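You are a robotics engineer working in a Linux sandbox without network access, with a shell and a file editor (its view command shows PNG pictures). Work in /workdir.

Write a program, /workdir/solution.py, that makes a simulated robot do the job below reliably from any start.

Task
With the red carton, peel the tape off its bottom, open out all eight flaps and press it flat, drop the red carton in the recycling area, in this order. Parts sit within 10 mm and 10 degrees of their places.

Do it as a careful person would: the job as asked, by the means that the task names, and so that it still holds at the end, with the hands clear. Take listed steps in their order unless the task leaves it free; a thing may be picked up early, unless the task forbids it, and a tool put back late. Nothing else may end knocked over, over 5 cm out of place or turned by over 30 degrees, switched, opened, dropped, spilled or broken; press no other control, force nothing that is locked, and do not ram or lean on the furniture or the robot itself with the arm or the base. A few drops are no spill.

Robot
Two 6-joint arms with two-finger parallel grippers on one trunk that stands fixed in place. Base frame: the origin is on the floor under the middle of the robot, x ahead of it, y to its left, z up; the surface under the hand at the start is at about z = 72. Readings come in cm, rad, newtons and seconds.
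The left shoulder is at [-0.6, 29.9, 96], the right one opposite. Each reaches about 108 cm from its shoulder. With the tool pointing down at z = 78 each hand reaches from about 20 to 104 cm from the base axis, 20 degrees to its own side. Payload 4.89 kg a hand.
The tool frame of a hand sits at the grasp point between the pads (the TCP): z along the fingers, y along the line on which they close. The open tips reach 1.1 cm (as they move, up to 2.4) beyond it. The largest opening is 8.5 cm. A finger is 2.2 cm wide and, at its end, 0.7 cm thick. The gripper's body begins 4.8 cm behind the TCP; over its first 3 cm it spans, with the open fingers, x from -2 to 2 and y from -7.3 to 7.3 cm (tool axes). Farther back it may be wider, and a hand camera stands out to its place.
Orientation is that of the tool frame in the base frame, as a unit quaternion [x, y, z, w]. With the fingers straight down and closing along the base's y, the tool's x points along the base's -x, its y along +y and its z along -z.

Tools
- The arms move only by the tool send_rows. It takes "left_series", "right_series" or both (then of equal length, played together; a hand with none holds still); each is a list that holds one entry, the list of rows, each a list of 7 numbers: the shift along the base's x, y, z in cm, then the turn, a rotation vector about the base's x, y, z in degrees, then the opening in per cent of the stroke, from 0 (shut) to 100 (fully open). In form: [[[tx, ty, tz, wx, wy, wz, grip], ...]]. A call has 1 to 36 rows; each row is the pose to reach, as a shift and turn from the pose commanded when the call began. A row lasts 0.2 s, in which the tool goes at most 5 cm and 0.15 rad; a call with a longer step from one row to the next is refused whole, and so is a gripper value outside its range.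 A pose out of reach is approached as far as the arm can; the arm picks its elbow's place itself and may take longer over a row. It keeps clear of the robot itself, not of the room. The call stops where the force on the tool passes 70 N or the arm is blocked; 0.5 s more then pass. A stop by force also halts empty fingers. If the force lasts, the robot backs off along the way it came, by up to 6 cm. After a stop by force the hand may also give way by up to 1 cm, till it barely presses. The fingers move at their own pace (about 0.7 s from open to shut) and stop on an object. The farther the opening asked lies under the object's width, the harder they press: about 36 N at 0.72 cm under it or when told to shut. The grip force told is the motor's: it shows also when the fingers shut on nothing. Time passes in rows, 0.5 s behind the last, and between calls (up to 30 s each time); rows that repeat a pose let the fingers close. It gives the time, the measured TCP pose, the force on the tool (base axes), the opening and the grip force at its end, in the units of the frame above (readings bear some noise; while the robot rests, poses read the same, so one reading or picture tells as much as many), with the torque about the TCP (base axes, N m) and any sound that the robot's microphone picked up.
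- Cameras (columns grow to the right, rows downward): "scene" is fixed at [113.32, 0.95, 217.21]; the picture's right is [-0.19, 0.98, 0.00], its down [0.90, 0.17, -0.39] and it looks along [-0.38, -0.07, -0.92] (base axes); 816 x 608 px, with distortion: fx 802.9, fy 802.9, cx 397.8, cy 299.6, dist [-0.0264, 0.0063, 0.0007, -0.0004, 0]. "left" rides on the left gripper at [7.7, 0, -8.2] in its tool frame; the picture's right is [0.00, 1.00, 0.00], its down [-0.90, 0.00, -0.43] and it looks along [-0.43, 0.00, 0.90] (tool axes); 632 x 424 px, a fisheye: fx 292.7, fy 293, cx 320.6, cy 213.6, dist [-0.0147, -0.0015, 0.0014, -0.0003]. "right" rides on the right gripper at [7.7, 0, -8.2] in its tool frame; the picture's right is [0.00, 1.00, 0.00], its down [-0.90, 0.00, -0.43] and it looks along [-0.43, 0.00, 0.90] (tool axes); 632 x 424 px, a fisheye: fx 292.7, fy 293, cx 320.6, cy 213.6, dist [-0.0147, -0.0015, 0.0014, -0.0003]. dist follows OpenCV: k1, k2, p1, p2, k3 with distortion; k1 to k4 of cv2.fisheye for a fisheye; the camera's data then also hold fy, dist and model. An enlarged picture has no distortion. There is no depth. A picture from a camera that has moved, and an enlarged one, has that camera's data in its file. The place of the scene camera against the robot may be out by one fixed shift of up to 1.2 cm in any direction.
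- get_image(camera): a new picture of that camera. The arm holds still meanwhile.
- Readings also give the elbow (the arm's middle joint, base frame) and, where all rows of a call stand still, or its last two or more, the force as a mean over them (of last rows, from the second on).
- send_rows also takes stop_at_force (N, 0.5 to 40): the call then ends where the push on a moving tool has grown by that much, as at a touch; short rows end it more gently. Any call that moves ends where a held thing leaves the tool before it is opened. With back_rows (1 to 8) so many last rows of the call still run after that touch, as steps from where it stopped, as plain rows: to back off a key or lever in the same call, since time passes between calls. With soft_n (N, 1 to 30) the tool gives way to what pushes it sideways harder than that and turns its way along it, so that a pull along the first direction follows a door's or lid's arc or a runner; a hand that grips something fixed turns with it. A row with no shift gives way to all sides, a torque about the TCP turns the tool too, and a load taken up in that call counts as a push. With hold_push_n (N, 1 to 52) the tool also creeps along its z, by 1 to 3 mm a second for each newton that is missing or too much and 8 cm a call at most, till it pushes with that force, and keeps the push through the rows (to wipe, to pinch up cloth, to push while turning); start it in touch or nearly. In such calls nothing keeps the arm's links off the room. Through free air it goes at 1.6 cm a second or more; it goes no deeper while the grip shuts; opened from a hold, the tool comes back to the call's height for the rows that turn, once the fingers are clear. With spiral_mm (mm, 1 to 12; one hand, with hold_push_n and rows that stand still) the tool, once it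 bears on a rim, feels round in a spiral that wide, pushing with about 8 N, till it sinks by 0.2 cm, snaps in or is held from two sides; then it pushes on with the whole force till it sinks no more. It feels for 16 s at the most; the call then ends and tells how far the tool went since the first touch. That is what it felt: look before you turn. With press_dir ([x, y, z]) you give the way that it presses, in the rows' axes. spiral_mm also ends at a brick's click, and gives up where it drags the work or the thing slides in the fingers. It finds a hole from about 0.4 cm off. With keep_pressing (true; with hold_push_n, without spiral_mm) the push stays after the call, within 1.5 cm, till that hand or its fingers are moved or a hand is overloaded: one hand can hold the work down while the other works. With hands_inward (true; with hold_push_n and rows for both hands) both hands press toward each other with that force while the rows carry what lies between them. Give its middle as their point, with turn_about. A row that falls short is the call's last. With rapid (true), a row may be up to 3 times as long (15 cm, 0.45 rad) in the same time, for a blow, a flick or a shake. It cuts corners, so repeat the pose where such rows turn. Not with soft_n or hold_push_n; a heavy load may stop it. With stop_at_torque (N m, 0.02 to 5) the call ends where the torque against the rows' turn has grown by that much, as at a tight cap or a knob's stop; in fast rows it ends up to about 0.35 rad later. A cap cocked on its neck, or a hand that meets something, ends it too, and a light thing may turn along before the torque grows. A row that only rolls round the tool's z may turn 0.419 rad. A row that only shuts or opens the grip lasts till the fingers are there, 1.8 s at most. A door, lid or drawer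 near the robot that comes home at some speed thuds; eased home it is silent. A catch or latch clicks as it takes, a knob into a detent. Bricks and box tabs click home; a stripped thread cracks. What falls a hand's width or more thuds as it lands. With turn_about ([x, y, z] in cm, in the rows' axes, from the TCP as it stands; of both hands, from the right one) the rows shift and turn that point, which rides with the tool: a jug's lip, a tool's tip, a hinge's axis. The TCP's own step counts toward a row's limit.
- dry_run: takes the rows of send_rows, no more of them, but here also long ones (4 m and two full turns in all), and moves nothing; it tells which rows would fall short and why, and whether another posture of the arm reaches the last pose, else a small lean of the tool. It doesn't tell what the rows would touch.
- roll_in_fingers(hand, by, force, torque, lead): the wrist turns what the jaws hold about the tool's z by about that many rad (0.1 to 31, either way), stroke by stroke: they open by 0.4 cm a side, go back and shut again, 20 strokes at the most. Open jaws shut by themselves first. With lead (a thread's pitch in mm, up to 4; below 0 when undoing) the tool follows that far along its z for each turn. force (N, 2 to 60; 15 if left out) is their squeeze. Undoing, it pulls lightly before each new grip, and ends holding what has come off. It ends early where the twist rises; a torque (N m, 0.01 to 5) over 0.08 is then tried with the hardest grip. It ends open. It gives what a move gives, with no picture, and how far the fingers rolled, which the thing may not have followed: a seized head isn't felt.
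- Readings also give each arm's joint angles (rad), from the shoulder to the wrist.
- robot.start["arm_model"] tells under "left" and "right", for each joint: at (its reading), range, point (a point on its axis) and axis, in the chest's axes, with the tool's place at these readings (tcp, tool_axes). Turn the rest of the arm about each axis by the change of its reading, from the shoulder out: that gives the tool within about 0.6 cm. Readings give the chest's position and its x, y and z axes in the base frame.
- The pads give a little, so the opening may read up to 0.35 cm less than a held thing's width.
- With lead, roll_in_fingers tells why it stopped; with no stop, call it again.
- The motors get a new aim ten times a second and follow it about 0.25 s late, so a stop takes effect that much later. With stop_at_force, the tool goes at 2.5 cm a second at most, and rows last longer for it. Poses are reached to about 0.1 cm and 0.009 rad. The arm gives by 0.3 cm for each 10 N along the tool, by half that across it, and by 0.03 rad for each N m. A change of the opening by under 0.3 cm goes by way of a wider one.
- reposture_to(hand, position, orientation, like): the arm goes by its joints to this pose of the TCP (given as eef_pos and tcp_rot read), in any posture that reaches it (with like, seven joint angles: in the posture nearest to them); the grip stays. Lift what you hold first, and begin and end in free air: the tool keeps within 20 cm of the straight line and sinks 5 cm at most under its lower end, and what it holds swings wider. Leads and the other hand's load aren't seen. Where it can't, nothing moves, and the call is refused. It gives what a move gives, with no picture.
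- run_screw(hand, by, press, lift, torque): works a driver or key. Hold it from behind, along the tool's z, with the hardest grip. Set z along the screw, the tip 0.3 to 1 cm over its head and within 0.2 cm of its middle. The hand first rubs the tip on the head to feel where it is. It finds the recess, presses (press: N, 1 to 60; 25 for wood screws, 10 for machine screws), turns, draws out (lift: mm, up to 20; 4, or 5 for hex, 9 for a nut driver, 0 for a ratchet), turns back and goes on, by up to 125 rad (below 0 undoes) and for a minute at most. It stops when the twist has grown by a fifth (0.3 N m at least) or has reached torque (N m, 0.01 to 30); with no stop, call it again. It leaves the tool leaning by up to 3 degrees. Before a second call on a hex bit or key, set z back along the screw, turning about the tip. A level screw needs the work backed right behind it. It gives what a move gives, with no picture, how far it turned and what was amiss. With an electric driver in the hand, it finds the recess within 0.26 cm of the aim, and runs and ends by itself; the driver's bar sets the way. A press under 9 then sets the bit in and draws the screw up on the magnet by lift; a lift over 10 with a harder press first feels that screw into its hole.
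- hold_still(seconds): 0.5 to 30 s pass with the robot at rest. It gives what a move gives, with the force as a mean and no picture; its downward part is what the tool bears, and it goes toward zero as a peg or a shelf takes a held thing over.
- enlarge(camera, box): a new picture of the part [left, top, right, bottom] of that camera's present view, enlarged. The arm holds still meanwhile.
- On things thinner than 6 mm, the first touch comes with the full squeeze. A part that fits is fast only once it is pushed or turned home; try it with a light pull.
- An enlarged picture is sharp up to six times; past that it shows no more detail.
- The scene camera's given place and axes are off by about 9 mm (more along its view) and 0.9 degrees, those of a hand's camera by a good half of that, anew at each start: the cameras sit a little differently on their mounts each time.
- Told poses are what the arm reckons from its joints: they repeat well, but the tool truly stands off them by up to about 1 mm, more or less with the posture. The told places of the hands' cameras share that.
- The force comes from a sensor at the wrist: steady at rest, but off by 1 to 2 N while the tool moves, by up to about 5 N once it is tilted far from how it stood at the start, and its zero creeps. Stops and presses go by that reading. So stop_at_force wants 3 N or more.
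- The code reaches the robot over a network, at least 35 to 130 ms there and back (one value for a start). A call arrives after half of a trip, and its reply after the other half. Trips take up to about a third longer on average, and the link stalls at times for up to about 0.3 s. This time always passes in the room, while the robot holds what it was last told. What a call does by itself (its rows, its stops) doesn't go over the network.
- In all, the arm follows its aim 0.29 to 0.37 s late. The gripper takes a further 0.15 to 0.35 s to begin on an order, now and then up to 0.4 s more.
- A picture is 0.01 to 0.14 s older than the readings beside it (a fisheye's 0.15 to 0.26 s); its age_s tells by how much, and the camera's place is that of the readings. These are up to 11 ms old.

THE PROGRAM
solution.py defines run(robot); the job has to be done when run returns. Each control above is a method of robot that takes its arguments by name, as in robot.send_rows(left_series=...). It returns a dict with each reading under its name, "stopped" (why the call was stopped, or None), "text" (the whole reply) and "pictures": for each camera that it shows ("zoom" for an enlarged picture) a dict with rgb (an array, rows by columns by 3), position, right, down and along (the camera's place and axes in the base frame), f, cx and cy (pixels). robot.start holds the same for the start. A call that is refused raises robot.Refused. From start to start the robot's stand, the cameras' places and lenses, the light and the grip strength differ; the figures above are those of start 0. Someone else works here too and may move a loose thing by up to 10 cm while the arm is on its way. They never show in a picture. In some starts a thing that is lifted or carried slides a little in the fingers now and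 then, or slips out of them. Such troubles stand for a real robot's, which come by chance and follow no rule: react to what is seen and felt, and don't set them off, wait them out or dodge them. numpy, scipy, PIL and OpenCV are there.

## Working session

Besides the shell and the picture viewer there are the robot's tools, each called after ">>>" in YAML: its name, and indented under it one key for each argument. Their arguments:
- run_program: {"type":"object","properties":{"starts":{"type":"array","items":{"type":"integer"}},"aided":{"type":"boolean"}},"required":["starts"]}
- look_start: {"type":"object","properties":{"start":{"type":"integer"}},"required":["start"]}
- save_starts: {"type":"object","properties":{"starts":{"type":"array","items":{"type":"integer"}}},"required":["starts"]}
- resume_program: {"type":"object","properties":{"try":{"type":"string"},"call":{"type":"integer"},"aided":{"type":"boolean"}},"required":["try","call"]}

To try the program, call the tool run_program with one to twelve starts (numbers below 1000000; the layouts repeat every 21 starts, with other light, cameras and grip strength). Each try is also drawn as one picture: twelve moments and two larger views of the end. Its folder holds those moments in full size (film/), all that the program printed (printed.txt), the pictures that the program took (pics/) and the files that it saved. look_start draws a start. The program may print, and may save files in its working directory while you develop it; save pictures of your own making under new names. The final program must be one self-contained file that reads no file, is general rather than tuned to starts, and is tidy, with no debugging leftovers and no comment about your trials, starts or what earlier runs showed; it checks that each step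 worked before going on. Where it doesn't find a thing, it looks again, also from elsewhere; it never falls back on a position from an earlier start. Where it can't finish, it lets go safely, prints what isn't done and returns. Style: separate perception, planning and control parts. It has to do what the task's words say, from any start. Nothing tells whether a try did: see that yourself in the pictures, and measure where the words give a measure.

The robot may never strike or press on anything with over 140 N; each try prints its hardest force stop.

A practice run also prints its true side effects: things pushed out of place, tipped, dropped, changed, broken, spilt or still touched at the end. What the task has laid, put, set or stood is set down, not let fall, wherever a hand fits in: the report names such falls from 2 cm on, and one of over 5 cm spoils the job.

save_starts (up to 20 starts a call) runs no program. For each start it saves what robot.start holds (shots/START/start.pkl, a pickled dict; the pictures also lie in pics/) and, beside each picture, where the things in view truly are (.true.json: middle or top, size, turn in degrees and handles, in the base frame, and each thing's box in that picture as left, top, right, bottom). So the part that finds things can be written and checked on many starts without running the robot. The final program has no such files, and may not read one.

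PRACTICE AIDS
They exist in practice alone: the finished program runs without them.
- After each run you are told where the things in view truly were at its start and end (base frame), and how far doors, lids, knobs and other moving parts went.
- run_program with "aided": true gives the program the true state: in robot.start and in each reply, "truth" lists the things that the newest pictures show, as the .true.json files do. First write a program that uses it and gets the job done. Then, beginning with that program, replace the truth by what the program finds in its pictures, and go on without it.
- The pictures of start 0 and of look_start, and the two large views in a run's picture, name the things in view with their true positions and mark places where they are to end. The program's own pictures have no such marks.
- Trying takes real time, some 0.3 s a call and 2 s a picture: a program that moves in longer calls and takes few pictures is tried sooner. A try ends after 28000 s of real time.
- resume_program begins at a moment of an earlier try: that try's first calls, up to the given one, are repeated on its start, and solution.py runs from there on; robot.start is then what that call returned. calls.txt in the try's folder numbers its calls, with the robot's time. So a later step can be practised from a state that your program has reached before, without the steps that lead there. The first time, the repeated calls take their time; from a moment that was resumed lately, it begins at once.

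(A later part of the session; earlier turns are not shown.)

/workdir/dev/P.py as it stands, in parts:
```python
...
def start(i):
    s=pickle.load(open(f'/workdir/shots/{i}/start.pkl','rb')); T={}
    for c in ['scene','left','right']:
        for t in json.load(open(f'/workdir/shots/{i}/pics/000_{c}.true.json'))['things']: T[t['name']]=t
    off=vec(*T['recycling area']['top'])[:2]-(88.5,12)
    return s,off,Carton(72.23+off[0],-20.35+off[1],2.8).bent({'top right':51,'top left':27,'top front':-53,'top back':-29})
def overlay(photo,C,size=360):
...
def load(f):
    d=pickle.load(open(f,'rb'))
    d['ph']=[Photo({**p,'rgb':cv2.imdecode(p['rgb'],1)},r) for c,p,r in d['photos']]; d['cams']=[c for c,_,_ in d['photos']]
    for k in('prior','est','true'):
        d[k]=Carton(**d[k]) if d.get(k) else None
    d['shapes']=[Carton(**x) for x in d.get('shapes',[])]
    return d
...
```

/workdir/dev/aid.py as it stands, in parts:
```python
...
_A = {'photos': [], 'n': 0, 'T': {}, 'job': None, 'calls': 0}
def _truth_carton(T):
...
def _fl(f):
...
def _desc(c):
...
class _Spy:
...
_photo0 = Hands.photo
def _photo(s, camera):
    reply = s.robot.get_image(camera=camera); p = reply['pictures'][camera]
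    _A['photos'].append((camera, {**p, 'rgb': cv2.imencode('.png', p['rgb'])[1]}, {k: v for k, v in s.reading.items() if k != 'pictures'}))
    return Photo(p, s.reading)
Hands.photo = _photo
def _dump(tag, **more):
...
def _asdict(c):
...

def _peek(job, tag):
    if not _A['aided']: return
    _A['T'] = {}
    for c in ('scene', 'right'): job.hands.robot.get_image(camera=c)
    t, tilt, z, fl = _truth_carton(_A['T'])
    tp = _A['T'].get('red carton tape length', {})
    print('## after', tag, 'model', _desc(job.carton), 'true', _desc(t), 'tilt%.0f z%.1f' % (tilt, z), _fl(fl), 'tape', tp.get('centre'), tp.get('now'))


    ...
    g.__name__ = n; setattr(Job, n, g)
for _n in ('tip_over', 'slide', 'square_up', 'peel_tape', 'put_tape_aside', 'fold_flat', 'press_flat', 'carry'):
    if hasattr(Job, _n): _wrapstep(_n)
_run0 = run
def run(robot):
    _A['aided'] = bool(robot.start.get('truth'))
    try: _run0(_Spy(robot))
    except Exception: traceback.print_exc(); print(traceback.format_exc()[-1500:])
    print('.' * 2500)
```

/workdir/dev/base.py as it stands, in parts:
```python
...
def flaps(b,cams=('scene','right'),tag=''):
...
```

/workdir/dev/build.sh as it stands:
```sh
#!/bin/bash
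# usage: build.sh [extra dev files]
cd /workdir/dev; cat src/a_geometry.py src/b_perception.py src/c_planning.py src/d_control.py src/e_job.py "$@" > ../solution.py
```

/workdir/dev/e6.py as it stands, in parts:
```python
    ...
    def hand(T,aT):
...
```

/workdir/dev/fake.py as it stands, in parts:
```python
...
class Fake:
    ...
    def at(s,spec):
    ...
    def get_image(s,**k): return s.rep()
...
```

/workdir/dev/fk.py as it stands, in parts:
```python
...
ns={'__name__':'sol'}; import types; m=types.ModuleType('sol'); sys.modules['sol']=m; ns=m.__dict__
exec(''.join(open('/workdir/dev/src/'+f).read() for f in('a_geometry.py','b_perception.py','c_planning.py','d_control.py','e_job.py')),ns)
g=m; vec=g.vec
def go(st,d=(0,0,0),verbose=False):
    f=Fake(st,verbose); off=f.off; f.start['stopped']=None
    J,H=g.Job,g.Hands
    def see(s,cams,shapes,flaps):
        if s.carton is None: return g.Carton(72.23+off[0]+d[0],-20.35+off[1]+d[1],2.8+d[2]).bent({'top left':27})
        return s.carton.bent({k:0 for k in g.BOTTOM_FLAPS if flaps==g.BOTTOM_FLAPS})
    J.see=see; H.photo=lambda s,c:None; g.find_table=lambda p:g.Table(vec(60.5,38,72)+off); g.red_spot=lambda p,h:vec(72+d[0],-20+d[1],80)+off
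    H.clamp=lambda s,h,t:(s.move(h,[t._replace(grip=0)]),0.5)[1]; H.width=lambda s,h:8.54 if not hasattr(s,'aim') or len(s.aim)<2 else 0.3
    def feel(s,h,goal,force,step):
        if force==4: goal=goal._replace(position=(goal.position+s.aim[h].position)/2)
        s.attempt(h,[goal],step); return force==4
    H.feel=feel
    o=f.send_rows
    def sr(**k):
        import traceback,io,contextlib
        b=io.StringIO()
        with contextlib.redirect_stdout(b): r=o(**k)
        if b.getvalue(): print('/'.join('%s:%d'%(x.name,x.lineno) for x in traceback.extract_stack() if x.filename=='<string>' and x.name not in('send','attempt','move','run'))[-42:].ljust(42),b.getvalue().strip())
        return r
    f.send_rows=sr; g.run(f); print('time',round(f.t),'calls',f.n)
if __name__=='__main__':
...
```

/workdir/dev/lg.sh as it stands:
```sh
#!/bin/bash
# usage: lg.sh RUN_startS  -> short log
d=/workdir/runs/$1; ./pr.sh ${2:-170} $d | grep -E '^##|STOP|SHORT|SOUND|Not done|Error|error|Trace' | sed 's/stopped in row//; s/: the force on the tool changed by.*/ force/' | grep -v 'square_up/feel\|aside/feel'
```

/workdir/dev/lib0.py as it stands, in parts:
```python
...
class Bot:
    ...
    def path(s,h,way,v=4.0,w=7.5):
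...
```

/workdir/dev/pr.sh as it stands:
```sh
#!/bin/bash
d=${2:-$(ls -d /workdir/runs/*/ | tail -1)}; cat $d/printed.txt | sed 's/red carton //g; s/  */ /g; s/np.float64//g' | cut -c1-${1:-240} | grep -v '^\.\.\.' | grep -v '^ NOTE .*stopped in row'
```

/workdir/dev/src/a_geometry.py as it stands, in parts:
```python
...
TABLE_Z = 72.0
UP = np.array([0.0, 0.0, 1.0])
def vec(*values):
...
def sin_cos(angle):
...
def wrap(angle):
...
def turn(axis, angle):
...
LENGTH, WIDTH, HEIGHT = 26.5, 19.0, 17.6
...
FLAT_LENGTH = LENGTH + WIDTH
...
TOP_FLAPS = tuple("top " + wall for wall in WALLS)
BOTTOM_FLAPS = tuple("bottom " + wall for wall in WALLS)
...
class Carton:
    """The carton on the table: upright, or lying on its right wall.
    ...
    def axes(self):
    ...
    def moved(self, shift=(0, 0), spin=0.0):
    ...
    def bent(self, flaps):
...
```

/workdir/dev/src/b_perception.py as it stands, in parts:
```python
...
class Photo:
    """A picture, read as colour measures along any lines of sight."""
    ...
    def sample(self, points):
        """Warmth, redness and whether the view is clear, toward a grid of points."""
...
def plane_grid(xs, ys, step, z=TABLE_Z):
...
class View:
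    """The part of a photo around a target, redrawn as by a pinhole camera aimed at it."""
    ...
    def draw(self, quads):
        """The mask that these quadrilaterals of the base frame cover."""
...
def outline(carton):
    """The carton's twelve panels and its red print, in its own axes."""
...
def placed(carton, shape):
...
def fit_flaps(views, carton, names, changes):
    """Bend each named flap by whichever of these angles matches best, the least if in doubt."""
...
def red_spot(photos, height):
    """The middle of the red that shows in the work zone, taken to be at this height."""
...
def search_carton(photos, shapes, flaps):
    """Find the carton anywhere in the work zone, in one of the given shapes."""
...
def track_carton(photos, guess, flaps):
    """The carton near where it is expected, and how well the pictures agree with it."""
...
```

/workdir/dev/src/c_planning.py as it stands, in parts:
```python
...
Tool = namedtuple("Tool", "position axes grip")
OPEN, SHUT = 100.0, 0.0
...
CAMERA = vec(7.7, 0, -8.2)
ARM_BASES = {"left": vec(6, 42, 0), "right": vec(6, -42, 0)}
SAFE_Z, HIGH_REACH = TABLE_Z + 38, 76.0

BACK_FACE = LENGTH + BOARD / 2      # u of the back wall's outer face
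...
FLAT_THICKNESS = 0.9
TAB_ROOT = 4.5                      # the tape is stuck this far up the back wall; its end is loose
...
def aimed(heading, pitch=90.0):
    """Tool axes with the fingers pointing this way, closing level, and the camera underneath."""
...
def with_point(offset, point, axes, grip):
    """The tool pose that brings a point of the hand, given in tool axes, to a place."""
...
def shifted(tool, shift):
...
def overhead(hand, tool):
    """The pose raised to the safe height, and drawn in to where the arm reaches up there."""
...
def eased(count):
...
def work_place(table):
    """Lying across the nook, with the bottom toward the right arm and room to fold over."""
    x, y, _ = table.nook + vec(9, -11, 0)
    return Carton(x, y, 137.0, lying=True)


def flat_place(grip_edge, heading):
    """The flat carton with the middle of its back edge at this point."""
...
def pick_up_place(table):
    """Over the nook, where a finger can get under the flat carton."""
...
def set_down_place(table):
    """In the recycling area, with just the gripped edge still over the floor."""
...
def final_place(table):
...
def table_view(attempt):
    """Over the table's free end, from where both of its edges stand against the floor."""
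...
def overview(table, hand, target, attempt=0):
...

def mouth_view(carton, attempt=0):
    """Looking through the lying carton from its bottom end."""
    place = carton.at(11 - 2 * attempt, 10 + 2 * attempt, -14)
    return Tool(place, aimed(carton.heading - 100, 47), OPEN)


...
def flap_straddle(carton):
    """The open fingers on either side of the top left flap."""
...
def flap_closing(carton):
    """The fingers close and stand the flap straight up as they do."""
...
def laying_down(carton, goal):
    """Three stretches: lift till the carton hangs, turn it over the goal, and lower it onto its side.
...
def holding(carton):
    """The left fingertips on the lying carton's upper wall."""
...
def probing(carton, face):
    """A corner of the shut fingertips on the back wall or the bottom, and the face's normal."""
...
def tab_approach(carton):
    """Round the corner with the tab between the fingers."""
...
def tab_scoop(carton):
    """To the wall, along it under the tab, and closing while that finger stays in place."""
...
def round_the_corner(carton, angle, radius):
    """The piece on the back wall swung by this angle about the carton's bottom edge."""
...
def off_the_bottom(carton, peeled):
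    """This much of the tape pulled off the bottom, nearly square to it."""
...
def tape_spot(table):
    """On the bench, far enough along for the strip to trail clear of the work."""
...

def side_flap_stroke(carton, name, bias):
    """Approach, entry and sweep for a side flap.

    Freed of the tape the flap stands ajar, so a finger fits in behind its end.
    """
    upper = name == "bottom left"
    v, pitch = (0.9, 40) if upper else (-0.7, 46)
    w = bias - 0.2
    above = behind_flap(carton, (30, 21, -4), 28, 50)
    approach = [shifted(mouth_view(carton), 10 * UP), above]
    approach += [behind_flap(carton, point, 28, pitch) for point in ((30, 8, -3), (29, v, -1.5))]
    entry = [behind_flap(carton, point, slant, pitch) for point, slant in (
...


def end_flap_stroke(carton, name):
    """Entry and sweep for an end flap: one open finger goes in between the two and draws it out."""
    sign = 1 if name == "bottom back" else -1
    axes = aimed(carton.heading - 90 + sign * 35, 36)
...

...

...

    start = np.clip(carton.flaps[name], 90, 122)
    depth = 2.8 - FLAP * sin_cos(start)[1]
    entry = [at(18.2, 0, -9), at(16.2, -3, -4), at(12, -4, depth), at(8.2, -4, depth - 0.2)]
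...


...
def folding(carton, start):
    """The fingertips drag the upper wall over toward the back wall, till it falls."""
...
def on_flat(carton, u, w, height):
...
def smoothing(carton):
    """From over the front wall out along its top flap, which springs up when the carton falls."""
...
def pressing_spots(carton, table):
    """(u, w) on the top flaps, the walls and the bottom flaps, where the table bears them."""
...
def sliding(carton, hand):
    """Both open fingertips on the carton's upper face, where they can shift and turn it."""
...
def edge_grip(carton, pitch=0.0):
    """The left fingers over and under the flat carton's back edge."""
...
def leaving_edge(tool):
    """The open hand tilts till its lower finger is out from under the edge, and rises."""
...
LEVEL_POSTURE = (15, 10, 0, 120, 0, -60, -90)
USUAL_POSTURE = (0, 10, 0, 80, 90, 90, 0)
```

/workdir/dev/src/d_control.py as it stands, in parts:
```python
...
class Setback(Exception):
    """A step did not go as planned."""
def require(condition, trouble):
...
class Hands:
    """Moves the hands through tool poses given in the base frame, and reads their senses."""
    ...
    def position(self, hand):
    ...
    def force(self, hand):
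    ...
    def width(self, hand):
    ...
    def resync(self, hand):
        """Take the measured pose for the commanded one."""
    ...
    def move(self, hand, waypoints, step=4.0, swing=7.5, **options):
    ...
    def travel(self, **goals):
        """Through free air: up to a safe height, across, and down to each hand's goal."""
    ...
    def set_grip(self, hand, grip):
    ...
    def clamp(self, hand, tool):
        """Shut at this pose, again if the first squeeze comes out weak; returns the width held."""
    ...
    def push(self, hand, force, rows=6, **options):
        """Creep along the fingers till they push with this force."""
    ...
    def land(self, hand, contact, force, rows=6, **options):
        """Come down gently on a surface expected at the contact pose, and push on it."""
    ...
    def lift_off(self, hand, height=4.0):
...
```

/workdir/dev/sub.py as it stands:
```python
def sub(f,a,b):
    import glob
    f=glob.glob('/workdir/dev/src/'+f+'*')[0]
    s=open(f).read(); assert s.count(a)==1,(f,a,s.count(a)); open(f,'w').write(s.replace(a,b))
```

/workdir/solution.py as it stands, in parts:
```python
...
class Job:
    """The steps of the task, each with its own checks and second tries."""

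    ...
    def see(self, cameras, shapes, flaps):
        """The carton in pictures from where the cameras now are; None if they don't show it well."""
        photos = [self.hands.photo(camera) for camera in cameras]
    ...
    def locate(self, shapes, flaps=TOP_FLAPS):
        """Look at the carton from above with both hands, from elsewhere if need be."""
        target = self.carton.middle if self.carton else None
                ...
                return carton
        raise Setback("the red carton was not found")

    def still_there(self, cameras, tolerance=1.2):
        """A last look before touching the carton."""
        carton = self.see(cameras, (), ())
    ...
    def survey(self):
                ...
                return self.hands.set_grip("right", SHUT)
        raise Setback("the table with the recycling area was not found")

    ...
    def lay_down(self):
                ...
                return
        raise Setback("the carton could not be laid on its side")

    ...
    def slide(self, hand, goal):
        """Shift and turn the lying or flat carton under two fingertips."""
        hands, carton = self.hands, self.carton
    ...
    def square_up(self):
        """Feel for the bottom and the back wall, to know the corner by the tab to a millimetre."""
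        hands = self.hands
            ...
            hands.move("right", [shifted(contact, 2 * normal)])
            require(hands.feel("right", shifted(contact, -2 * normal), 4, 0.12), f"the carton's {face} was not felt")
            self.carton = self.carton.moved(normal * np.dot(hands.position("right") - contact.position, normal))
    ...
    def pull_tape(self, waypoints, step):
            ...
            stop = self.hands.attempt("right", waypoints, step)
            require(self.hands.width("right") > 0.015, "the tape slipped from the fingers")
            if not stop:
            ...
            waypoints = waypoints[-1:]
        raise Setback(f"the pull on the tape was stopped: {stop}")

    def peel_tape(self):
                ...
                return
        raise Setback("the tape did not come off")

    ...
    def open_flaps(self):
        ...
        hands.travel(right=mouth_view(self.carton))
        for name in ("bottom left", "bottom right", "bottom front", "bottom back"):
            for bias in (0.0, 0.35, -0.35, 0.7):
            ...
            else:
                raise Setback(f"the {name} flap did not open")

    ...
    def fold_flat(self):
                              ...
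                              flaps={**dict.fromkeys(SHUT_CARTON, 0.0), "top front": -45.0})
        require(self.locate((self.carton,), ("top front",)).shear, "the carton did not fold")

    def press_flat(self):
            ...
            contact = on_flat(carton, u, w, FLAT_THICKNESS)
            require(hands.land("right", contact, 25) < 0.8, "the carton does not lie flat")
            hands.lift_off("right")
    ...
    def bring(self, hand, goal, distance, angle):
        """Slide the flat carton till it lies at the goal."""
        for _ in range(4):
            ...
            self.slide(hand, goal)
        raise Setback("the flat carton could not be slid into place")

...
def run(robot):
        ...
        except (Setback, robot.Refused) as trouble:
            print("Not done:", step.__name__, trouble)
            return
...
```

View /workdir/v/m.jpg

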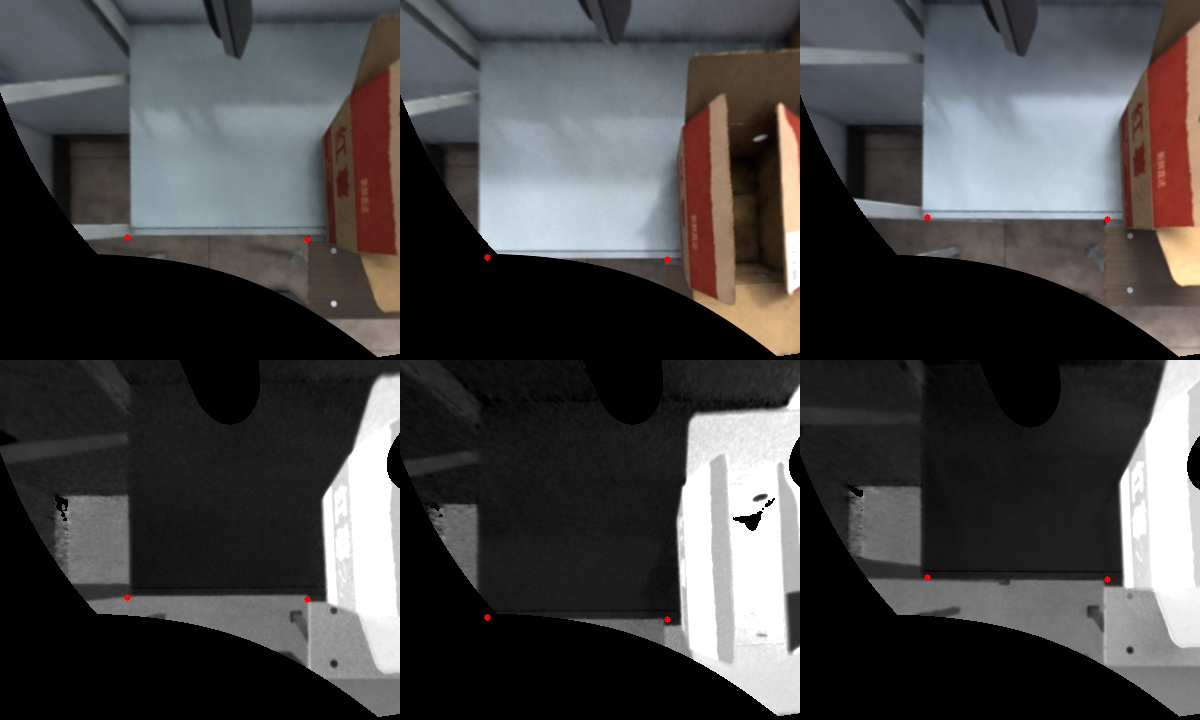

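```bash
cd /workdir/dev; python3 - <<'E'
from sub import sub
sub('b','''    def __init__(self, picture, reading):''','''    def __init__(self, picture, reading, known_grey=None):''')
sub('b','''        self.grey = np.zeros(2)
        warmth, redness, seen = self.sample(plane_grid((62, 108), (-45, 35), 1.0))
        table = seen & (warmth <= np.percentile(warmth[seen], 50)) if seen.any() else seen
        if table.any():
            self.grey = vec(np.median(warmth[table]), np.median(redness[table]))
''','''        self.grey = np.zeros(2)
        greys = [grey for grey in (self.table_grey(), known_grey) if grey is not None]
        # Whatever hides the table is warmer than it, so the coolest reading is the true one.
        self.grey = min(greys, key=lambda grey: grey[0], default=self.grey)

    def table_grey(self):
        warmth, redness, seen = self.sample(plane_grid((62, 108), (-45, 35), 1.0))
        if seen.sum() < 300:
            return None
        table = seen & (warmth <= np.median(warmth[seen]))
        return vec(np.median(warmth[table]), np.median(redness[table]))
''')
sub('b','''def find_table(photo):''','''def flap_openness(photo, carton, name):
    """From -1 to 1: whether the picture shows this bottom flap shut or open."""
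    view = View(photo, carton.at(LENGTH / 2, 0, 0), radius=30.0)
    carton = fit_flaps([view], carton.bent({name: 20.0}), ("top right", "top left"), range(-90, 91, 15))
    opened, shut = (view.draw(placed(trial, outline(trial))[0]).astype(np.float32)
                    for trial in (carton, carton.bent({name: 90.0})))
    evidence = (opened - shut) * view.card
    return evidence.sum() / (np.abs(evidence).sum() + 50)


def find_table(photo):''')
sub('b','step, inward, along = 0.25, 16, 140','step, inward, along = 0.25, 16, 100')
sub('c','''    """Over the table's free end, from where both of its edges stand against the floor."""
    eye = vec(64, 3, TABLE_Z + 50) + attempt * vec(4, -2, 0)
    return with_point(CAMERA, eye, aimed(-20.0 - 20 * attempt), OPEN)''','''    """Near the table's free corner, from where both of its edges stand against the floor."""
    eye = vec(50, 21, TABLE_Z + 44) + attempt * vec(2, -8, 4)
    return with_point(CAMERA, eye, aimed(10.0 * attempt), OPEN)''')
sub('c','''    bow = vec(-5, 0, 0) * abs(spin) / 135
    lift = [Tool(start + (hung - start) * vec(k * k, k * k, k), axes, SHUT) for k in eased(10)]
    swing = [Tool(hung + (over - hung) * k + bow * np.sin(np.pi * k), turn(UP, spin * k) @ axes, SHUT)
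             for k in eased(30)]
''','''    lift = [Tool(start + (hung - start) * vec(k * k, k * k, k), axes, SHUT) for k in eased(10)]
    swing = [Tool(hung + (over - hung) * k, axes, SHUT) for k in eased(12)]
    swing += [Tool(over, turn(UP, spin * k) @ axes, SHUT) for k in eased(30)]
''')
sub('c','''(TAB_ROOT + peeled) * sin_cos(190), 150)''','''(TAB_ROOT + peeled) * sin_cos(angle), 150)''')
sub('c','''    """This much of the tape pulled off the bottom, nearly square to it."""
''','''    """This much of the tape pulled off the bottom, a little past square to it."""
    angle = np.interp(peeled, (0, 10), (190, 203))
''')
sub('d','''        self.aim, self.strength = {}, {}''','''        self.aim, self.strength, self.grey = {}, {}, {}''')
sub('d','''        reply = self.robot.get_image(camera=camera)
        return Photo(reply["pictures"][camera], self.reading)''','''        picture = self.robot.get_image(camera=camera)["pictures"][camera]
        photo = Photo(picture, self.reading, self.grey.get(camera))
        self.grey[camera] = photo.grey
        return photo''')
sub('d','''    def reposture(self''','''    def withdraw(self, hand):
        """Let go and back out along the fingers, as far as the arm can."""
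        self.resync(hand)
        tool = self.aim[hand]._replace(grip=max(self.aim[hand].grip, 45))
        self.attempt(hand, [tool] * 4 + [shifted(tool, -18 * tool.axes[:, 2])], 2.0)
        self.attempt(hand, [overhead(hand, self.aim[hand])])

    def reposture(self''')
E
cat > src/e_job.py <<'E'


# =================================================================== job

UPRIGHT = Carton(0, 0, 0)
GOOD_FIT = 0.76
HOLDING_FORCE = 48
TAPE_HELD = 0.015       # the least opening of fingers that have the tape between them


def near(carton, goal, distance, angle):
    return (np.hypot(carton.x - goal.x, carton.y - goal.y) <= distance
            and abs(wrap(carton.heading - goal.heading)) <= angle)


class Job:
    """The steps of the task, each with its own checks and second tries."""

    def __init__(self, robot):
        self.hands = Hands(robot)
        self.table = self.carton = None
        self.bottom = dict.fromkeys(BOTTOM_FLAPS, 90.0)

    # ---- looking

    def see(self, cameras, shapes, flaps):
        """The carton in pictures from where the cameras now are; None if they don't show it well."""
        photos = [self.hands.photo(camera) for camera in cameras]
        carton, fit = track_carton(photos, self.carton, flaps) if self.carton else (None, 0.0)
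        if fit < GOOD_FIT and shapes:
            carton, fit = search_carton(photos, shapes, flaps)
        return carton if fit >= GOOD_FIT else None

    def locate(self, shapes, flaps=TOP_FLAPS):
        """Look at the carton from above with both hands, from elsewhere if need be."""
        target = self.carton.middle if self.carton else None
        for attempt in range(3):
            if target is None or attempt:
                spot = red_spot([self.hands.photo(camera) for camera in ("right", "left", "scene")], 8.0)
                target = self.table.nook + vec(10, -10, 0) if spot is None else spot
            target = vec(target[0], target[1], TABLE_Z + 8)
            self.hands.travel(**{hand: overview(self.table, hand, target, attempt) for hand in ARM_BASES})
            carton = self.see(("left", "right"), shapes, flaps)
            if carton:
                self.carton = carton
                return carton
        raise Setback("the red carton was not found")

    def still_there(self, cameras=("left", "right")):
        """A last look before touching the carton."""
        carton = self.see(cameras, (), ())
        return carton is not None and near(carton, self.carton, 1.8, 5)

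    def survey(self):
        for attempt in range(3):
            self.hands.travel(left=table_view(attempt), right=Tool(vec(50, -35, 115), aimed(0), SHUT))
            self.table = find_table(self.hands.photo("left"))
            if self.table:
                return self.hands.set_grip("right", SHUT)
        raise Setback("the table with the recycling area was not found")

    # ---- laying the carton on its side

    def pinned(self):
        return self.hands.force("left")[2] > HOLDING_FORCE / 2

    def secure(self):
        """Have the carton lie on its side at the work place, pinned by the left hand."""
        goal = work_place(self.table).bent(self.bottom)
        for _ in range(7):
            if self.pinned():
                return
            carton = self.locate((UPRIGHT, goal))
            if not carton.lying:
                self.tip_over(goal)
            elif not near(carton, goal, 2.5, 5):
                self.slide("right", goal)
            else:
                self.hold_down()
        require(self.pinned(), "the carton could not be laid on its side")

    def tip_over(self, goal):
        hands, carton = self.hands, self.carton
        straddle = flap_straddle(carton)
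        hands.travel(right=shifted(straddle, -10 * straddle.axes[:, 2]))
        if not self.still_there():
            return
        blocked = hands.feel("right", straddle, 8, 0.5)
        if not blocked and self.still_there(("left",)):
            closing = flap_closing(carton)
            hands.move("right", closing)
            if 0.1 < hands.clamp("right", closing[-1]) < 0.8:
                if not any(hands.attempt("right", way, 3.0) for way in laying_down(carton, goal)):
                    self.carton = replace(goal, flaps={**carton.flaps, "top left": -15.0})
        hands.set_grip("right", OPEN)
        hands.lift_off("right", 8)

    def slide(self, hand, goal):
        """Shift and turn the lying or flat carton under two fingertips."""
        hands, carton = self.hands, self.carton
        start, end = sliding(carton, hand), sliding(goal, hand)
        hands.travel(**{hand: shifted(start, 12 * UP)})
        if not self.still_there():
            return
        if abs(hands.land(hand, start, 12)) < 1.5:
            end = shifted(end, UP * (hands.position(hand)[2] - end.position[2]))
            hands.attempt(hand, [end], 1.0, 2.0, hold_push_n=12)
            self.carton = replace(carton, x=goal.x, y=goal.y, heading=goal.heading)
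        hands.lift_off(hand)

    def hold_down(self):
        hands, contact = self.hands, holding(self.carton)
        hands.travel(left=shifted(contact, 7 * UP), right=overview(self.table, "right", self.carton.middle, 2))
        if self.still_there() and abs(hands.land("left", contact, HOLDING_FORCE, 10, keep_pressing=True)) > 1.0:
            hands.lift_off("left")

    # ---- the tape

    def square_up(self):
        """Feel for the bottom and the back wall, to know the corner by the tab to a millimetre."""
        hands = self.hands
        for face in ("bottom", "back"):
            contact, normal = probing(self.carton, face)
            outside = shifted(contact, 4 * normal + 4 * UP)
            if face == "bottom":
                hands.travel(right=outside)
            else:
                hands.move("right", [shifted(hands.aim["right"], self.carton.axes @ vec(5, 3, 0)), outside])
            hands.move("right", [shifted(contact, 2.5 * normal)])
            if not hands.feel("right", shifted(contact, -2.5 * normal), 4, 0.12):
                hands.lift_off("left")
                raise Setback(f"the carton's {face} was not felt")
            self.carton = self.carton.moved(normal * np.dot(hands.position("right") - contact.position, normal))
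            hands.move("right", [shifted(hands.aim["right"], 3 * normal)])

    def pinch_tab(self):
        """Take the tape's loose end; returns the force that the hand reads without a load."""
        hands = self.hands
        self.square_up()
        slide, closing, pinch = tab_scoop(self.carton)
        hands.move("right", tab_approach(self.carton))
        unloaded = hands.force("right")
        hands.move("right", slide[:1], 1.0)
        hands.move("right", slide[1:] + closing, 0.4)
        if hands.clamp("right", pinch) < TAPE_HELD:
            hands.move("right", closing[::-1] + slide[::-1] + tab_approach(self.carton)[::-1], 1.0)
            raise Setback("the tape's loose end was missed")
        return unloaded

    def pull_tape(self, waypoints, step):
        for _ in range(4):
            stop = self.hands.attempt("right", waypoints, step)
            require(self.hands.width("right") > TAPE_HELD, "the tape slipped from the fingers")
            if not stop:
                return
            waypoints = waypoints[-1:]
        raise Setback(f"the pull on the tape was stopped: {stop}")

    def peel_tape(self):
        self.secure()
        unloaded, carton = self.pinch_tab(), self.carton

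        def pull():
            return ((unloaded - self.hands.force("right")) @ carton.axes)[[0, 2]]

        radius = TAB_ROOT + 0.1
        self.pull_tape([round_the_corner(carton, 0, radius)], 1.0)
        for angle in range(10, 191, 10):
            self.pull_tape([round_the_corner(carton, angle, radius)] * 2, 0.5)
            # Keep the tape just taut, whatever its true length to the corner.
            wanted = np.clip(0.35 * pull() @ sin_cos(angle + 90), 2, 6)
            radius += np.clip((wanted - pull() @ sin_cos(angle)) / 35, -0.2, 0.2)
        for peeled in range(5, 36, 5):
            self.pull_tape([off_the_bottom(carton, peeled)], 0.8)
            if peeled > LENGTH + 2 and np.linalg.norm(pull()) < 5:
                return self.put_tape_aside()
        raise Setback("the tape did not come off")

    def put_tape_aside(self):
        hands, spot = self.hands, tape_spot(self.table)
        tool = hands.aim["right"]
        over = tool._replace(position=vec(spot[0], spot[1], tool.position[2]))
        hands.attempt("right", [over, over._replace(position=spot + 3.8 * UP)])
        hands.attempt("right", [over._replace(position=spot + 2.2 * UP)], 0.2, stop_at_force=3)
        hands.set_grip("right", 45)
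        hands.lift_off("right", 12)

    # ---- the flaps

    def is_open(self, name):
        """Look through the carton at one of its bottom flaps."""
        self.hands.move("right", [mouth_view(self.carton)])
        opened = flap_openness(self.hands.photo("right"), self.carton, name) > 0.35
        self.bottom[name] = 0.0 if opened else 90.0
        self.carton = self.carton.bent(self.bottom)
        return opened

    def open_flap(self, name):
        hands = self.hands
        for attempt in range(5):
            if name in ("bottom left", "bottom right"):
                approach, entry, sweep = side_flap_stroke(self.carton, name, attempt)
                hands.move("right", approach)
                hands.move("right", entry, 0.4)
            else:
                entry, sweep = end_flap_stroke(self.carton, name, attempt)
                hands.move("right", entry, 2.0)
            hands.move("right", sweep, 2.5)
            if self.is_open(name):
                return
        raise Setback(f"the {name} flap did not open")

    def open_flaps(self):
        self.secure()
        self.hands.travel(right=mouth_view(self.carton))
        for name in ("bottom left", "bottom right", "bottom front", "bottom back"):
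            if not self.is_open(name):
                self.open_flap(name)

    # ---- flattening

    def fold_flat(self):
        if not self.pinned():
            self.open_flaps()
        hands, carton = self.hands, self.carton
        hands.travel(right=overview(self.table, "right", carton.middle, 2))
        hands.push("left", 12)
        hands.attempt("left", folding(carton, hands.aim["left"]), stop_at_force=15)
        hands.lift_off("left", 8)
        flat = flat_place(carton.at(FLAT_LENGTH - 3, 0, HEIGHT / 2), carton.heading)
        self.carton = flat.bent({"top front": -45.0})
        require(self.locate((self.carton, carton), ("top front",)).shear, "the carton did not fold")

    def press_flat(self):
        """Lay out the top flaps and press all over, feeling that the carton is down to two layers."""
        hands = self.hands
        carton = self.locate((self.carton,), ("top front",))
        way = smoothing(carton)
        hands.travel(right=way[0])
        hands.move("right", way[1:])
        for u, w in pressing_spots(carton, self.table):
            contact = on_flat(carton, u, w, FLAT_THICKNESS)
            require(hands.land("right", contact, 25) < 0.8, "the carton does not lie flat")
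            hands.lift_off("right")
        self.carton = carton.bent({"top front": 0.0})

    # ---- putting it away

    def bring(self, hand, goal, distance, angle):
        """Slide the flat carton till it lies at the goal."""
        for _ in range(5):
            if near(self.locate((goal,), ()), goal, distance, angle):
                return
            self.slide(hand, goal)
        raise Setback("the flat carton could not be slid into place")

    def carry(self, goal):
        """Take the flat carton by its edge and set it down at the goal; returns whether it got there."""
        hands, grip = self.hands, edge_grip(self.carton)
        ready = shifted(grip, -6 * grip.axes[:, 2])
        above = shifted(edge_grip(self.carton, 45), vec(0, 3, 35))
        hands.travel(left=Tool(above.position + vec(0, 2, 4), aimed(0), SHUT))
        hands.set_grip("left", SHUT)
        hands.reposture("left", above, LEVEL_POSTURE)
        try:
            hands.move("left", [shifted(ready, 14 * UP), ready], swing=5)
            arrived = (self.still_there(("right",)) and not hands.feel("left", grip, 6, 0.4)
                       and self.take_across(grip, edge_grip(goal)))
        finally:
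            hands.set_grip("left", OPEN)
            away = leaving_edge(hands.aim["left"])
            hands.move("left", away, swing=4)
            hands.reposture("left", Tool(vec(48, away[-1].position[1], SAFE_Z), aimed(0), OPEN), USUAL_POSTURE)
        if arrived:
            self.carton = goal
        return arrived

    def take_across(self, start, end):
        hands = self.hands
        hands.move("left", [start._replace(grip=45), start._replace(grip=30)])
        hands.clamp("left", start)
        for tool, height, step in ((start, 4, 1.0), (end, 4, 1.5), (end, 0.1, 0.7)):
            if not 0.4 < hands.width("left") < 1.2:
                return False
            hands.attempt("left", [shifted(tool, height * UP)._replace(grip=SHUT)], step, 3.0)
        return np.linalg.norm(hands.position("left") - end.position) < 2

    def put_away(self):
        for _ in range(3):
            self.bring("right", pick_up_place(self.table), 2.0, 5)
            if self.carry(set_down_place(self.table)):
                return

    def push_home(self):
        """The edge that the hand held still overhangs: slide the carton wholly into the area."""
        self.bring("left", final_place(self.table), 1.5, 4)

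    # ---- the whole

    def persist(self, step):
        """Run a step, and again after a setback; returns whether it was done."""
        for _ in range(4):
            try:
                step()
                return True
            except (Setback, self.hands.robot.Refused) as trouble:
                print(f"Setback in {step.__name__}: {trouble}")
                self.hands.withdraw("right")
                if not self.pinned():
                    self.hands.withdraw("left")
        return False


def run(robot):
    job = Job(robot)
    steps = {"finding the table": job.survey,
             "peeling the tape off": job.peel_tape,
             "opening the bottom flaps": job.open_flaps,
             "folding the carton": job.fold_flat,
             "pressing it flat": job.press_flat,
             "carrying it to the recycling area": job.put_away,
             "placing it wholly inside that area": job.push_home}
    for index, step in enumerate(steps.values()):
        if not job.persist(step):
            job.hands.withdraw("left")
            print("Not done:", "; ".join(list(steps)[index:]))
            return
    print("The red carton lies flat in the recycling area.")
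E
python3 - <<'E'
from sub import sub
sub('c','''def mouth_view(carton, attempt=0):''','''def mouth_view(carton):''')
sub('c','''    place = carton.at(11 - 2 * attempt, 10 + 2 * attempt, -14)
    return Tool(place, aimed(carton.heading - 100, 47), OPEN)''','''    return Tool(carton.at(11, 10, -14), aimed(carton.heading - 100, 47), OPEN)''')
sub('c','def side_flap_stroke(carton, name, bias):','def side_flap_stroke(carton, name, attempt):')
sub('c','    w = bias - 0.2\n','    w = (-0.2, 0.15, -0.55, 0.5, -0.9)[attempt]\n')
sub('c','def end_flap_stroke(carton, name):','def end_flap_stroke(carton, name, attempt):')
sub('c','    start = np.clip(carton.flaps[name], 90, 122)\n','    start = 122 if attempt else 100     # the flap may have been pushed in past square\n')
s=open('aid.py').read()
s=s.replace("""    reply = s.robot.get_image(camera=camera); p = reply['pictures'][camera]
    _A['photos'].append((camera, {**p, 'rgb': cv2.imencode('.png', p['rgb'])[1]}, {k: v for k, v in s.reading.items() if k != 'pictures'}))
    return Photo(p, s.reading)""","""    ph = _photo0(s, camera); p = ph.picture
    _A['photos'].append((camera, {**p, 'rgb': cv2.imencode('.png', p['rgb'])[1]}, {**{k: v for k, v in s.reading.items() if k != 'pictures'}, 'grey': ph.grey}))
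    return ph""")
s=s.replace("def _peek(job, tag):","""_fo0 = flap_openness
def flap_openness(p, c, name):
    e = _fo0(p, c, name); t, tilt, z, fl = _truth_carton(_A['T'])
    _A['photos'] = _A['photos'][-1:]; _dump('flap', prior=_asdict(c), name=name, true=_asdict(t))
    print('## see%02d flap %s %.2f' % (_A['n'], name, e), _desc(t), _fl(fl)); _A['T'] = {}
    return e


def _peek(job, tag):""")
s=s.replace("'peel_tape', 'put_tape_aside'","'put_tape_aside'")
open('aid.py','w').write(s)
s=open('P.py').read().replace("1)},r) for","1)},r,r.get('grey')) for"); open('P.py','w').write(s)
s=open('fk.py').read()
s=s.replace("    H.feel=feel\n","""    H.feel=feel
    S={'pin':False,'seen':{}}
    J.pinned=lambda s:S['pin']
    hd=J.hold_down; J.hold_down=lambda s:(setattr(s,'carton',s.carton.moved(e[:2],e[2])),hd(s),S.update(pin=True))
    def fo(p,c,n):
        S['seen'][n]=S['seen'].get(n,0)+1; return S['seen'][n]>(2 if retry else 1)
    g.flap_openness=fo
    tk=J.take_across; J.take_across=lambda s,a,b:(setattr(H,'width',lambda s,h:0.7),tk(s,a,b))[1]
""").replace("def go(st,d=(0,0,0),verbose=False):","def go(st,d=(0,0,0),verbose=False,e=(0,0,0),retry=False):\n    exec(SRC,ns)")
s=s.replace("exec(''.join(","SRC=(''.join(").replace("'e_job.py')),ns)","'e_job.py'))); exec(SRC,ns)")
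s=s.replace("[-42:].ljust(42)","[-34:].ljust(34)")
open('fk.py','w').write(s)
E
python3 fk.py 0 1 2 | cut -c1-200 | grep -v repost
python3 - <<'E'
from P import *
for st in (0,1,2):
    g=load('/workdir/runs/026_start%d/see02.pkl'%st)['ph'][1].grey
    for k,n in enumerate((7,8,9,10)):
        d=load('/workdir/runs/026_start%d/see%02d.pkl'%(st,n)); p=d['ph'][0]; p.grey=g
        names=("bottom left","bottom right","bottom front","bottom back")
        C=d['prior'].bent({m:0.0 if j<=k else 90.0 for j,m in enumerate(names)}).bent({'top right':-40,'top left':-15})
        print(st,k,['%.2f'%flap_openness(p,C,m) for m in names[:k+2]])
E
```

```text
START 0
The red carton lies flat in the recycling area.
time 299 calls 140
START 1
The red carton lies flat in the recycling area.
time 300 calls 140
START 2
The red carton lies flat in the recycling area.
time 300 calls 140
0 0 ['-0.70', '-0.77']
0 1 ['-0.69', '0.85', '-0.67']
0 2 ['-0.46', '0.94', '0.91', '-0.96']
0 3 ['0.57', '0.99', '0.90', '0.83']
1 0 ['-0.69', '-0.78']
1 1 ['-0.68', '0.81', '-0.90']
1 2 ['-0.38', '0.90', '0.93', '-0.95']
1 3 ['0.83', '0.93', '0.93', '0.95']
2 0 ['-0.95', '-0.91']
2 1 ['-0.95', '0.84', '-0.97']
2 2 ['-0.64', '0.92', '0.93', '-0.93']
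2 3 ['0.31', '0.93', '0.94', '0.94']
```

```bash
cd /workdir/dev; python3 - <<'E'
from sub import sub
sub('b','carton.bent({name: 20.0})','carton.bent({name: 0.0})')
E
python3 - <<'E'
from P import *
for st in (0,1,2):
    g=load('/workdir/runs/026_start%d/see02.pkl'%st)['ph'][1].grey
    for k,n in enumerate((7,8,9,10)):
        d=load('/workdir/runs/026_start%d/see%02d.pkl'%(st,n)); p=d['ph'][0]; p.grey=g
        names=("bottom left","bottom right","bottom front","bottom back")
        C=d['prior'].bent({m:0.0 if j<=k else 90.0 for j,m in enumerate(names)}).bent({'top right':-40,'top left':-15})
        print(st,k,['%.2f'%flap_openness(p,C,m) for m in names[:k+2]],d['true'].flaps['top left'],d['true'].flaps['bottom left'])
E
cat > /tmp/a.py <<'E'
import sys; sys.path.insert(0,'/workdir/dev')
import fk
for st,e in ((1,(-2,-1.5,0)),(1,(-1,-1,4.5)),(1,(-1,-1,-4.5)),(0,(-2,-1.5,0)),(0,(-1,-1,4.5)),(0,(-1,-1,-4.5)),(2,(2,-1.5,0)),(2,(1,1,4.5))):
    print('==',st,e); fk.go(st,e=e,retry=True)
E
python3 /tmp/a.py | grep -v 'repost\|^time\|^The red' | cut -c1-170 | awk '{k=$1; if(k!=p)print; p=k}'
```

```text
0 0 ['0.74', '-0.85'] 14.1 -5.4
0 1 ['0.70', '0.66', '-0.54'] 15.7 -4.7
0 2 ['0.77', '0.84', '0.91', '-0.99'] 16.6 -5.0
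0 3 ['0.84', '0.92', '0.91', '0.71'] 17.5 -5.7
1 0 ['0.71', '-0.88'] 14.8 -5.4
1 1 ['0.68', '0.75', '-0.70'] 16.3 -4.6
1 2 ['0.75', '0.91', '0.94', '-0.97'] 17.2 -5.3
1 3 ['0.87', '0.93', '0.97', '0.94'] 18.2 -5.5
2 0 ['0.73', '-0.95'] -7.5 -4.6
2 1 ['0.73', '0.57', '-0.98'] -1.8 -3.8
2 2 ['0.77', '0.74', '0.92', '-0.95'] 2.6 -4.9
2 3 ['0.88', '0.83', '0.92', '0.94'] 6.8 -4.9
== 1 (-2, -1.5, 0)
200/open_flaps:1114/open_flap:1103 !! call 81 el159 r q[  6  49 129 232  85  -4] err0.000 dq0.28 s0.85 rtab=3(cam) rself=3(upper/w3) rplate=4(w2)
200/open_flaps:1114/open_flap:1104 !! call 82 el155 r q[ -8  47 155 254  74 -12] err0.000 dq0.06 s0.92 rtab=3(cam) rself=3(upper/w3) rplate=5(w1)
s:1114/open_flap:1105/is_open:1088 !! call 83 el158 r q[-19  -4 153 177  56 -47] err0.000 dq0.39 s0.83 rself=4(fore/w3)
200/open_flaps:1114/open_flap:1103 !! call 84 el159 r q[  9  50 124 228  87  -2] err0.000 dq0.28 s0.85 rtab=3(cam) rself=3(upper/w3) rplate=4(w2)
200/open_flaps:1114/open_flap:1104 !! call 85 el155 r q[ -8  47 155 254  74 -12] err0.000 dq0.06 s0.92 rtab=3(cam) rself=3(upper/w3) rplate=5(w1)
s:1114/open_flap:1105/is_open:1088 !! call 86 el158 r q[-19  -4 153 177  56 -47] err0.000 dq0.39 s0.83 rself=4(fore/w3)
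200/open_flaps:1114/open_flap:1104 !! call 89 el157 r q[ -23   15  145  141   39 -115] err0.000 dq0.17 s0.59 rtab=3(cam) rself=6(fore/w3)
== 1 (-1, -1, 4.5)
200/open_flaps:1114/open_flap:1103 !! call 81 el156 r q[  4  49 127 229  80  -7] err0.000 dq0.26 s0.82 rtab=3(cam) rself=4(fore/w3) rplate=5(w2)
== 1 (-1, -1, -4.5)
1200/peel_tape:1057/pinch_tab:1039 !! call 28 el91 r q[ 43  38  91 118 118 113] err0.000 dq0.02 s0.88 arms=2(w3/w1)
1200/peel_tape:1070/pull_tape:1048 !! call 53 el156 r q[-18  14 156 196  75 -27] err0.000 dq0.03 s0.97
200/open_flaps:1114/open_flap:1103 !! call 81 el158 r q[  9  49 128 231  91   1] err0.000 dq0.25 s0.90 rtab=3(cam) rself=4(fore/w3) rplate=4(w2)
s:1114/open_flap:1105/is_open:1088 !! call 83 el157 r q[-14  -3 154 184  61 -37] err0.000 dq0.36 s0.87 rself=4(fore/w3)
200/open_flaps:1114/open_flap:1103 !! call 84 el158 r q[ 11  50 123 227  93   2] err0.000 dq0.25 s0.90 rtab=3(cam) rself=4(fore/w3) rplate=4(w2)
s:1114/open_flap:1105/is_open:1088 !! call 86 el157 r q[-14  -3 154 184  61 -37] err0.000 dq0.36 s0.87 rself=4(fore/w3)
== 0 (-2, -1.5, 0)
200/open_flaps:1114/open_flap:1103 !! call 81 el156 r q[ -8  49 127 228  74 -12] err0.000 dq0.28 s0.77 rtab=3(cam) rself=4(fore/w3) rplate=5(w1)
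== 0 (-1, -1, 4.5)
200/open_flaps:1114/open_flap:1103 !! call 81 el156 r q[ -6  49 126 229  79  -8] err0.000 dq0.26 s0.81 rtab=3(cam) rself=4(fore/w3) rplate=6(w1)
== 2 (2, -1.5, 0)
```

```bash
cd /workdir/dev; python3 - <<'E'
from sub import sub
sub('c','''    return Carton(x, y, 137.0, lying=True)''','''    return Carton(max(x, ARM_BASES["right"][0] + NEAR_REACH), y, 137.0, lying=True)''')
sub('c','SAFE_Z, HIGH_REACH = TABLE_Z + 38, 76.0\n','''SAFE_Z = TABLE_Z + 38
HIGH_REACH = 76.0       # how far an arm reaches with ease at the safe height
NEAR_REACH = 60.5       # nearer work than this cramps the right arm's elbow
''')
sub('e','near(carton, goal, 2.5, 5)','near(carton, goal, 2.5, 4)')
s=open('aid.py').read()
s=s.replace("""    try: _run0(_Spy(robot))
    except Exception: traceback.print_exc(); print(traceback.format_exc()[-1500:])
    print('.' * 2500)""","""    import contextlib
    with open('log.txt', 'w') as f, contextlib.redirect_stdout(f):
        try: _run0(_Spy(robot))
        except Exception: print(traceback.format_exc()[-1500:])
    print(''.join(l[:150].rstrip() + '\\n' for l in open('log.txt') if l.startswith(('Setback', 'Not done', 'The red')) or 'Error' in l))""")
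open('aid.py','w').write(s)
E
sed -i 's#\$d/printed.txt#$d/log.txt#' pr.sh; sed -i 's/Not done|/Not done|Setback|/' lg.sh; ./build.sh aid.py; python3 fk.py 1 | cut -c1-200
```

```text
START 1
     call 122 reposture [   7.    4.   97.  -42.  -62. -122.] err0.000
     call 132 reposture [ 12.  -4. 100.  96.  90.  12.] err0.000
The red carton lies flat in the recycling area.
time 300 calls 140
```

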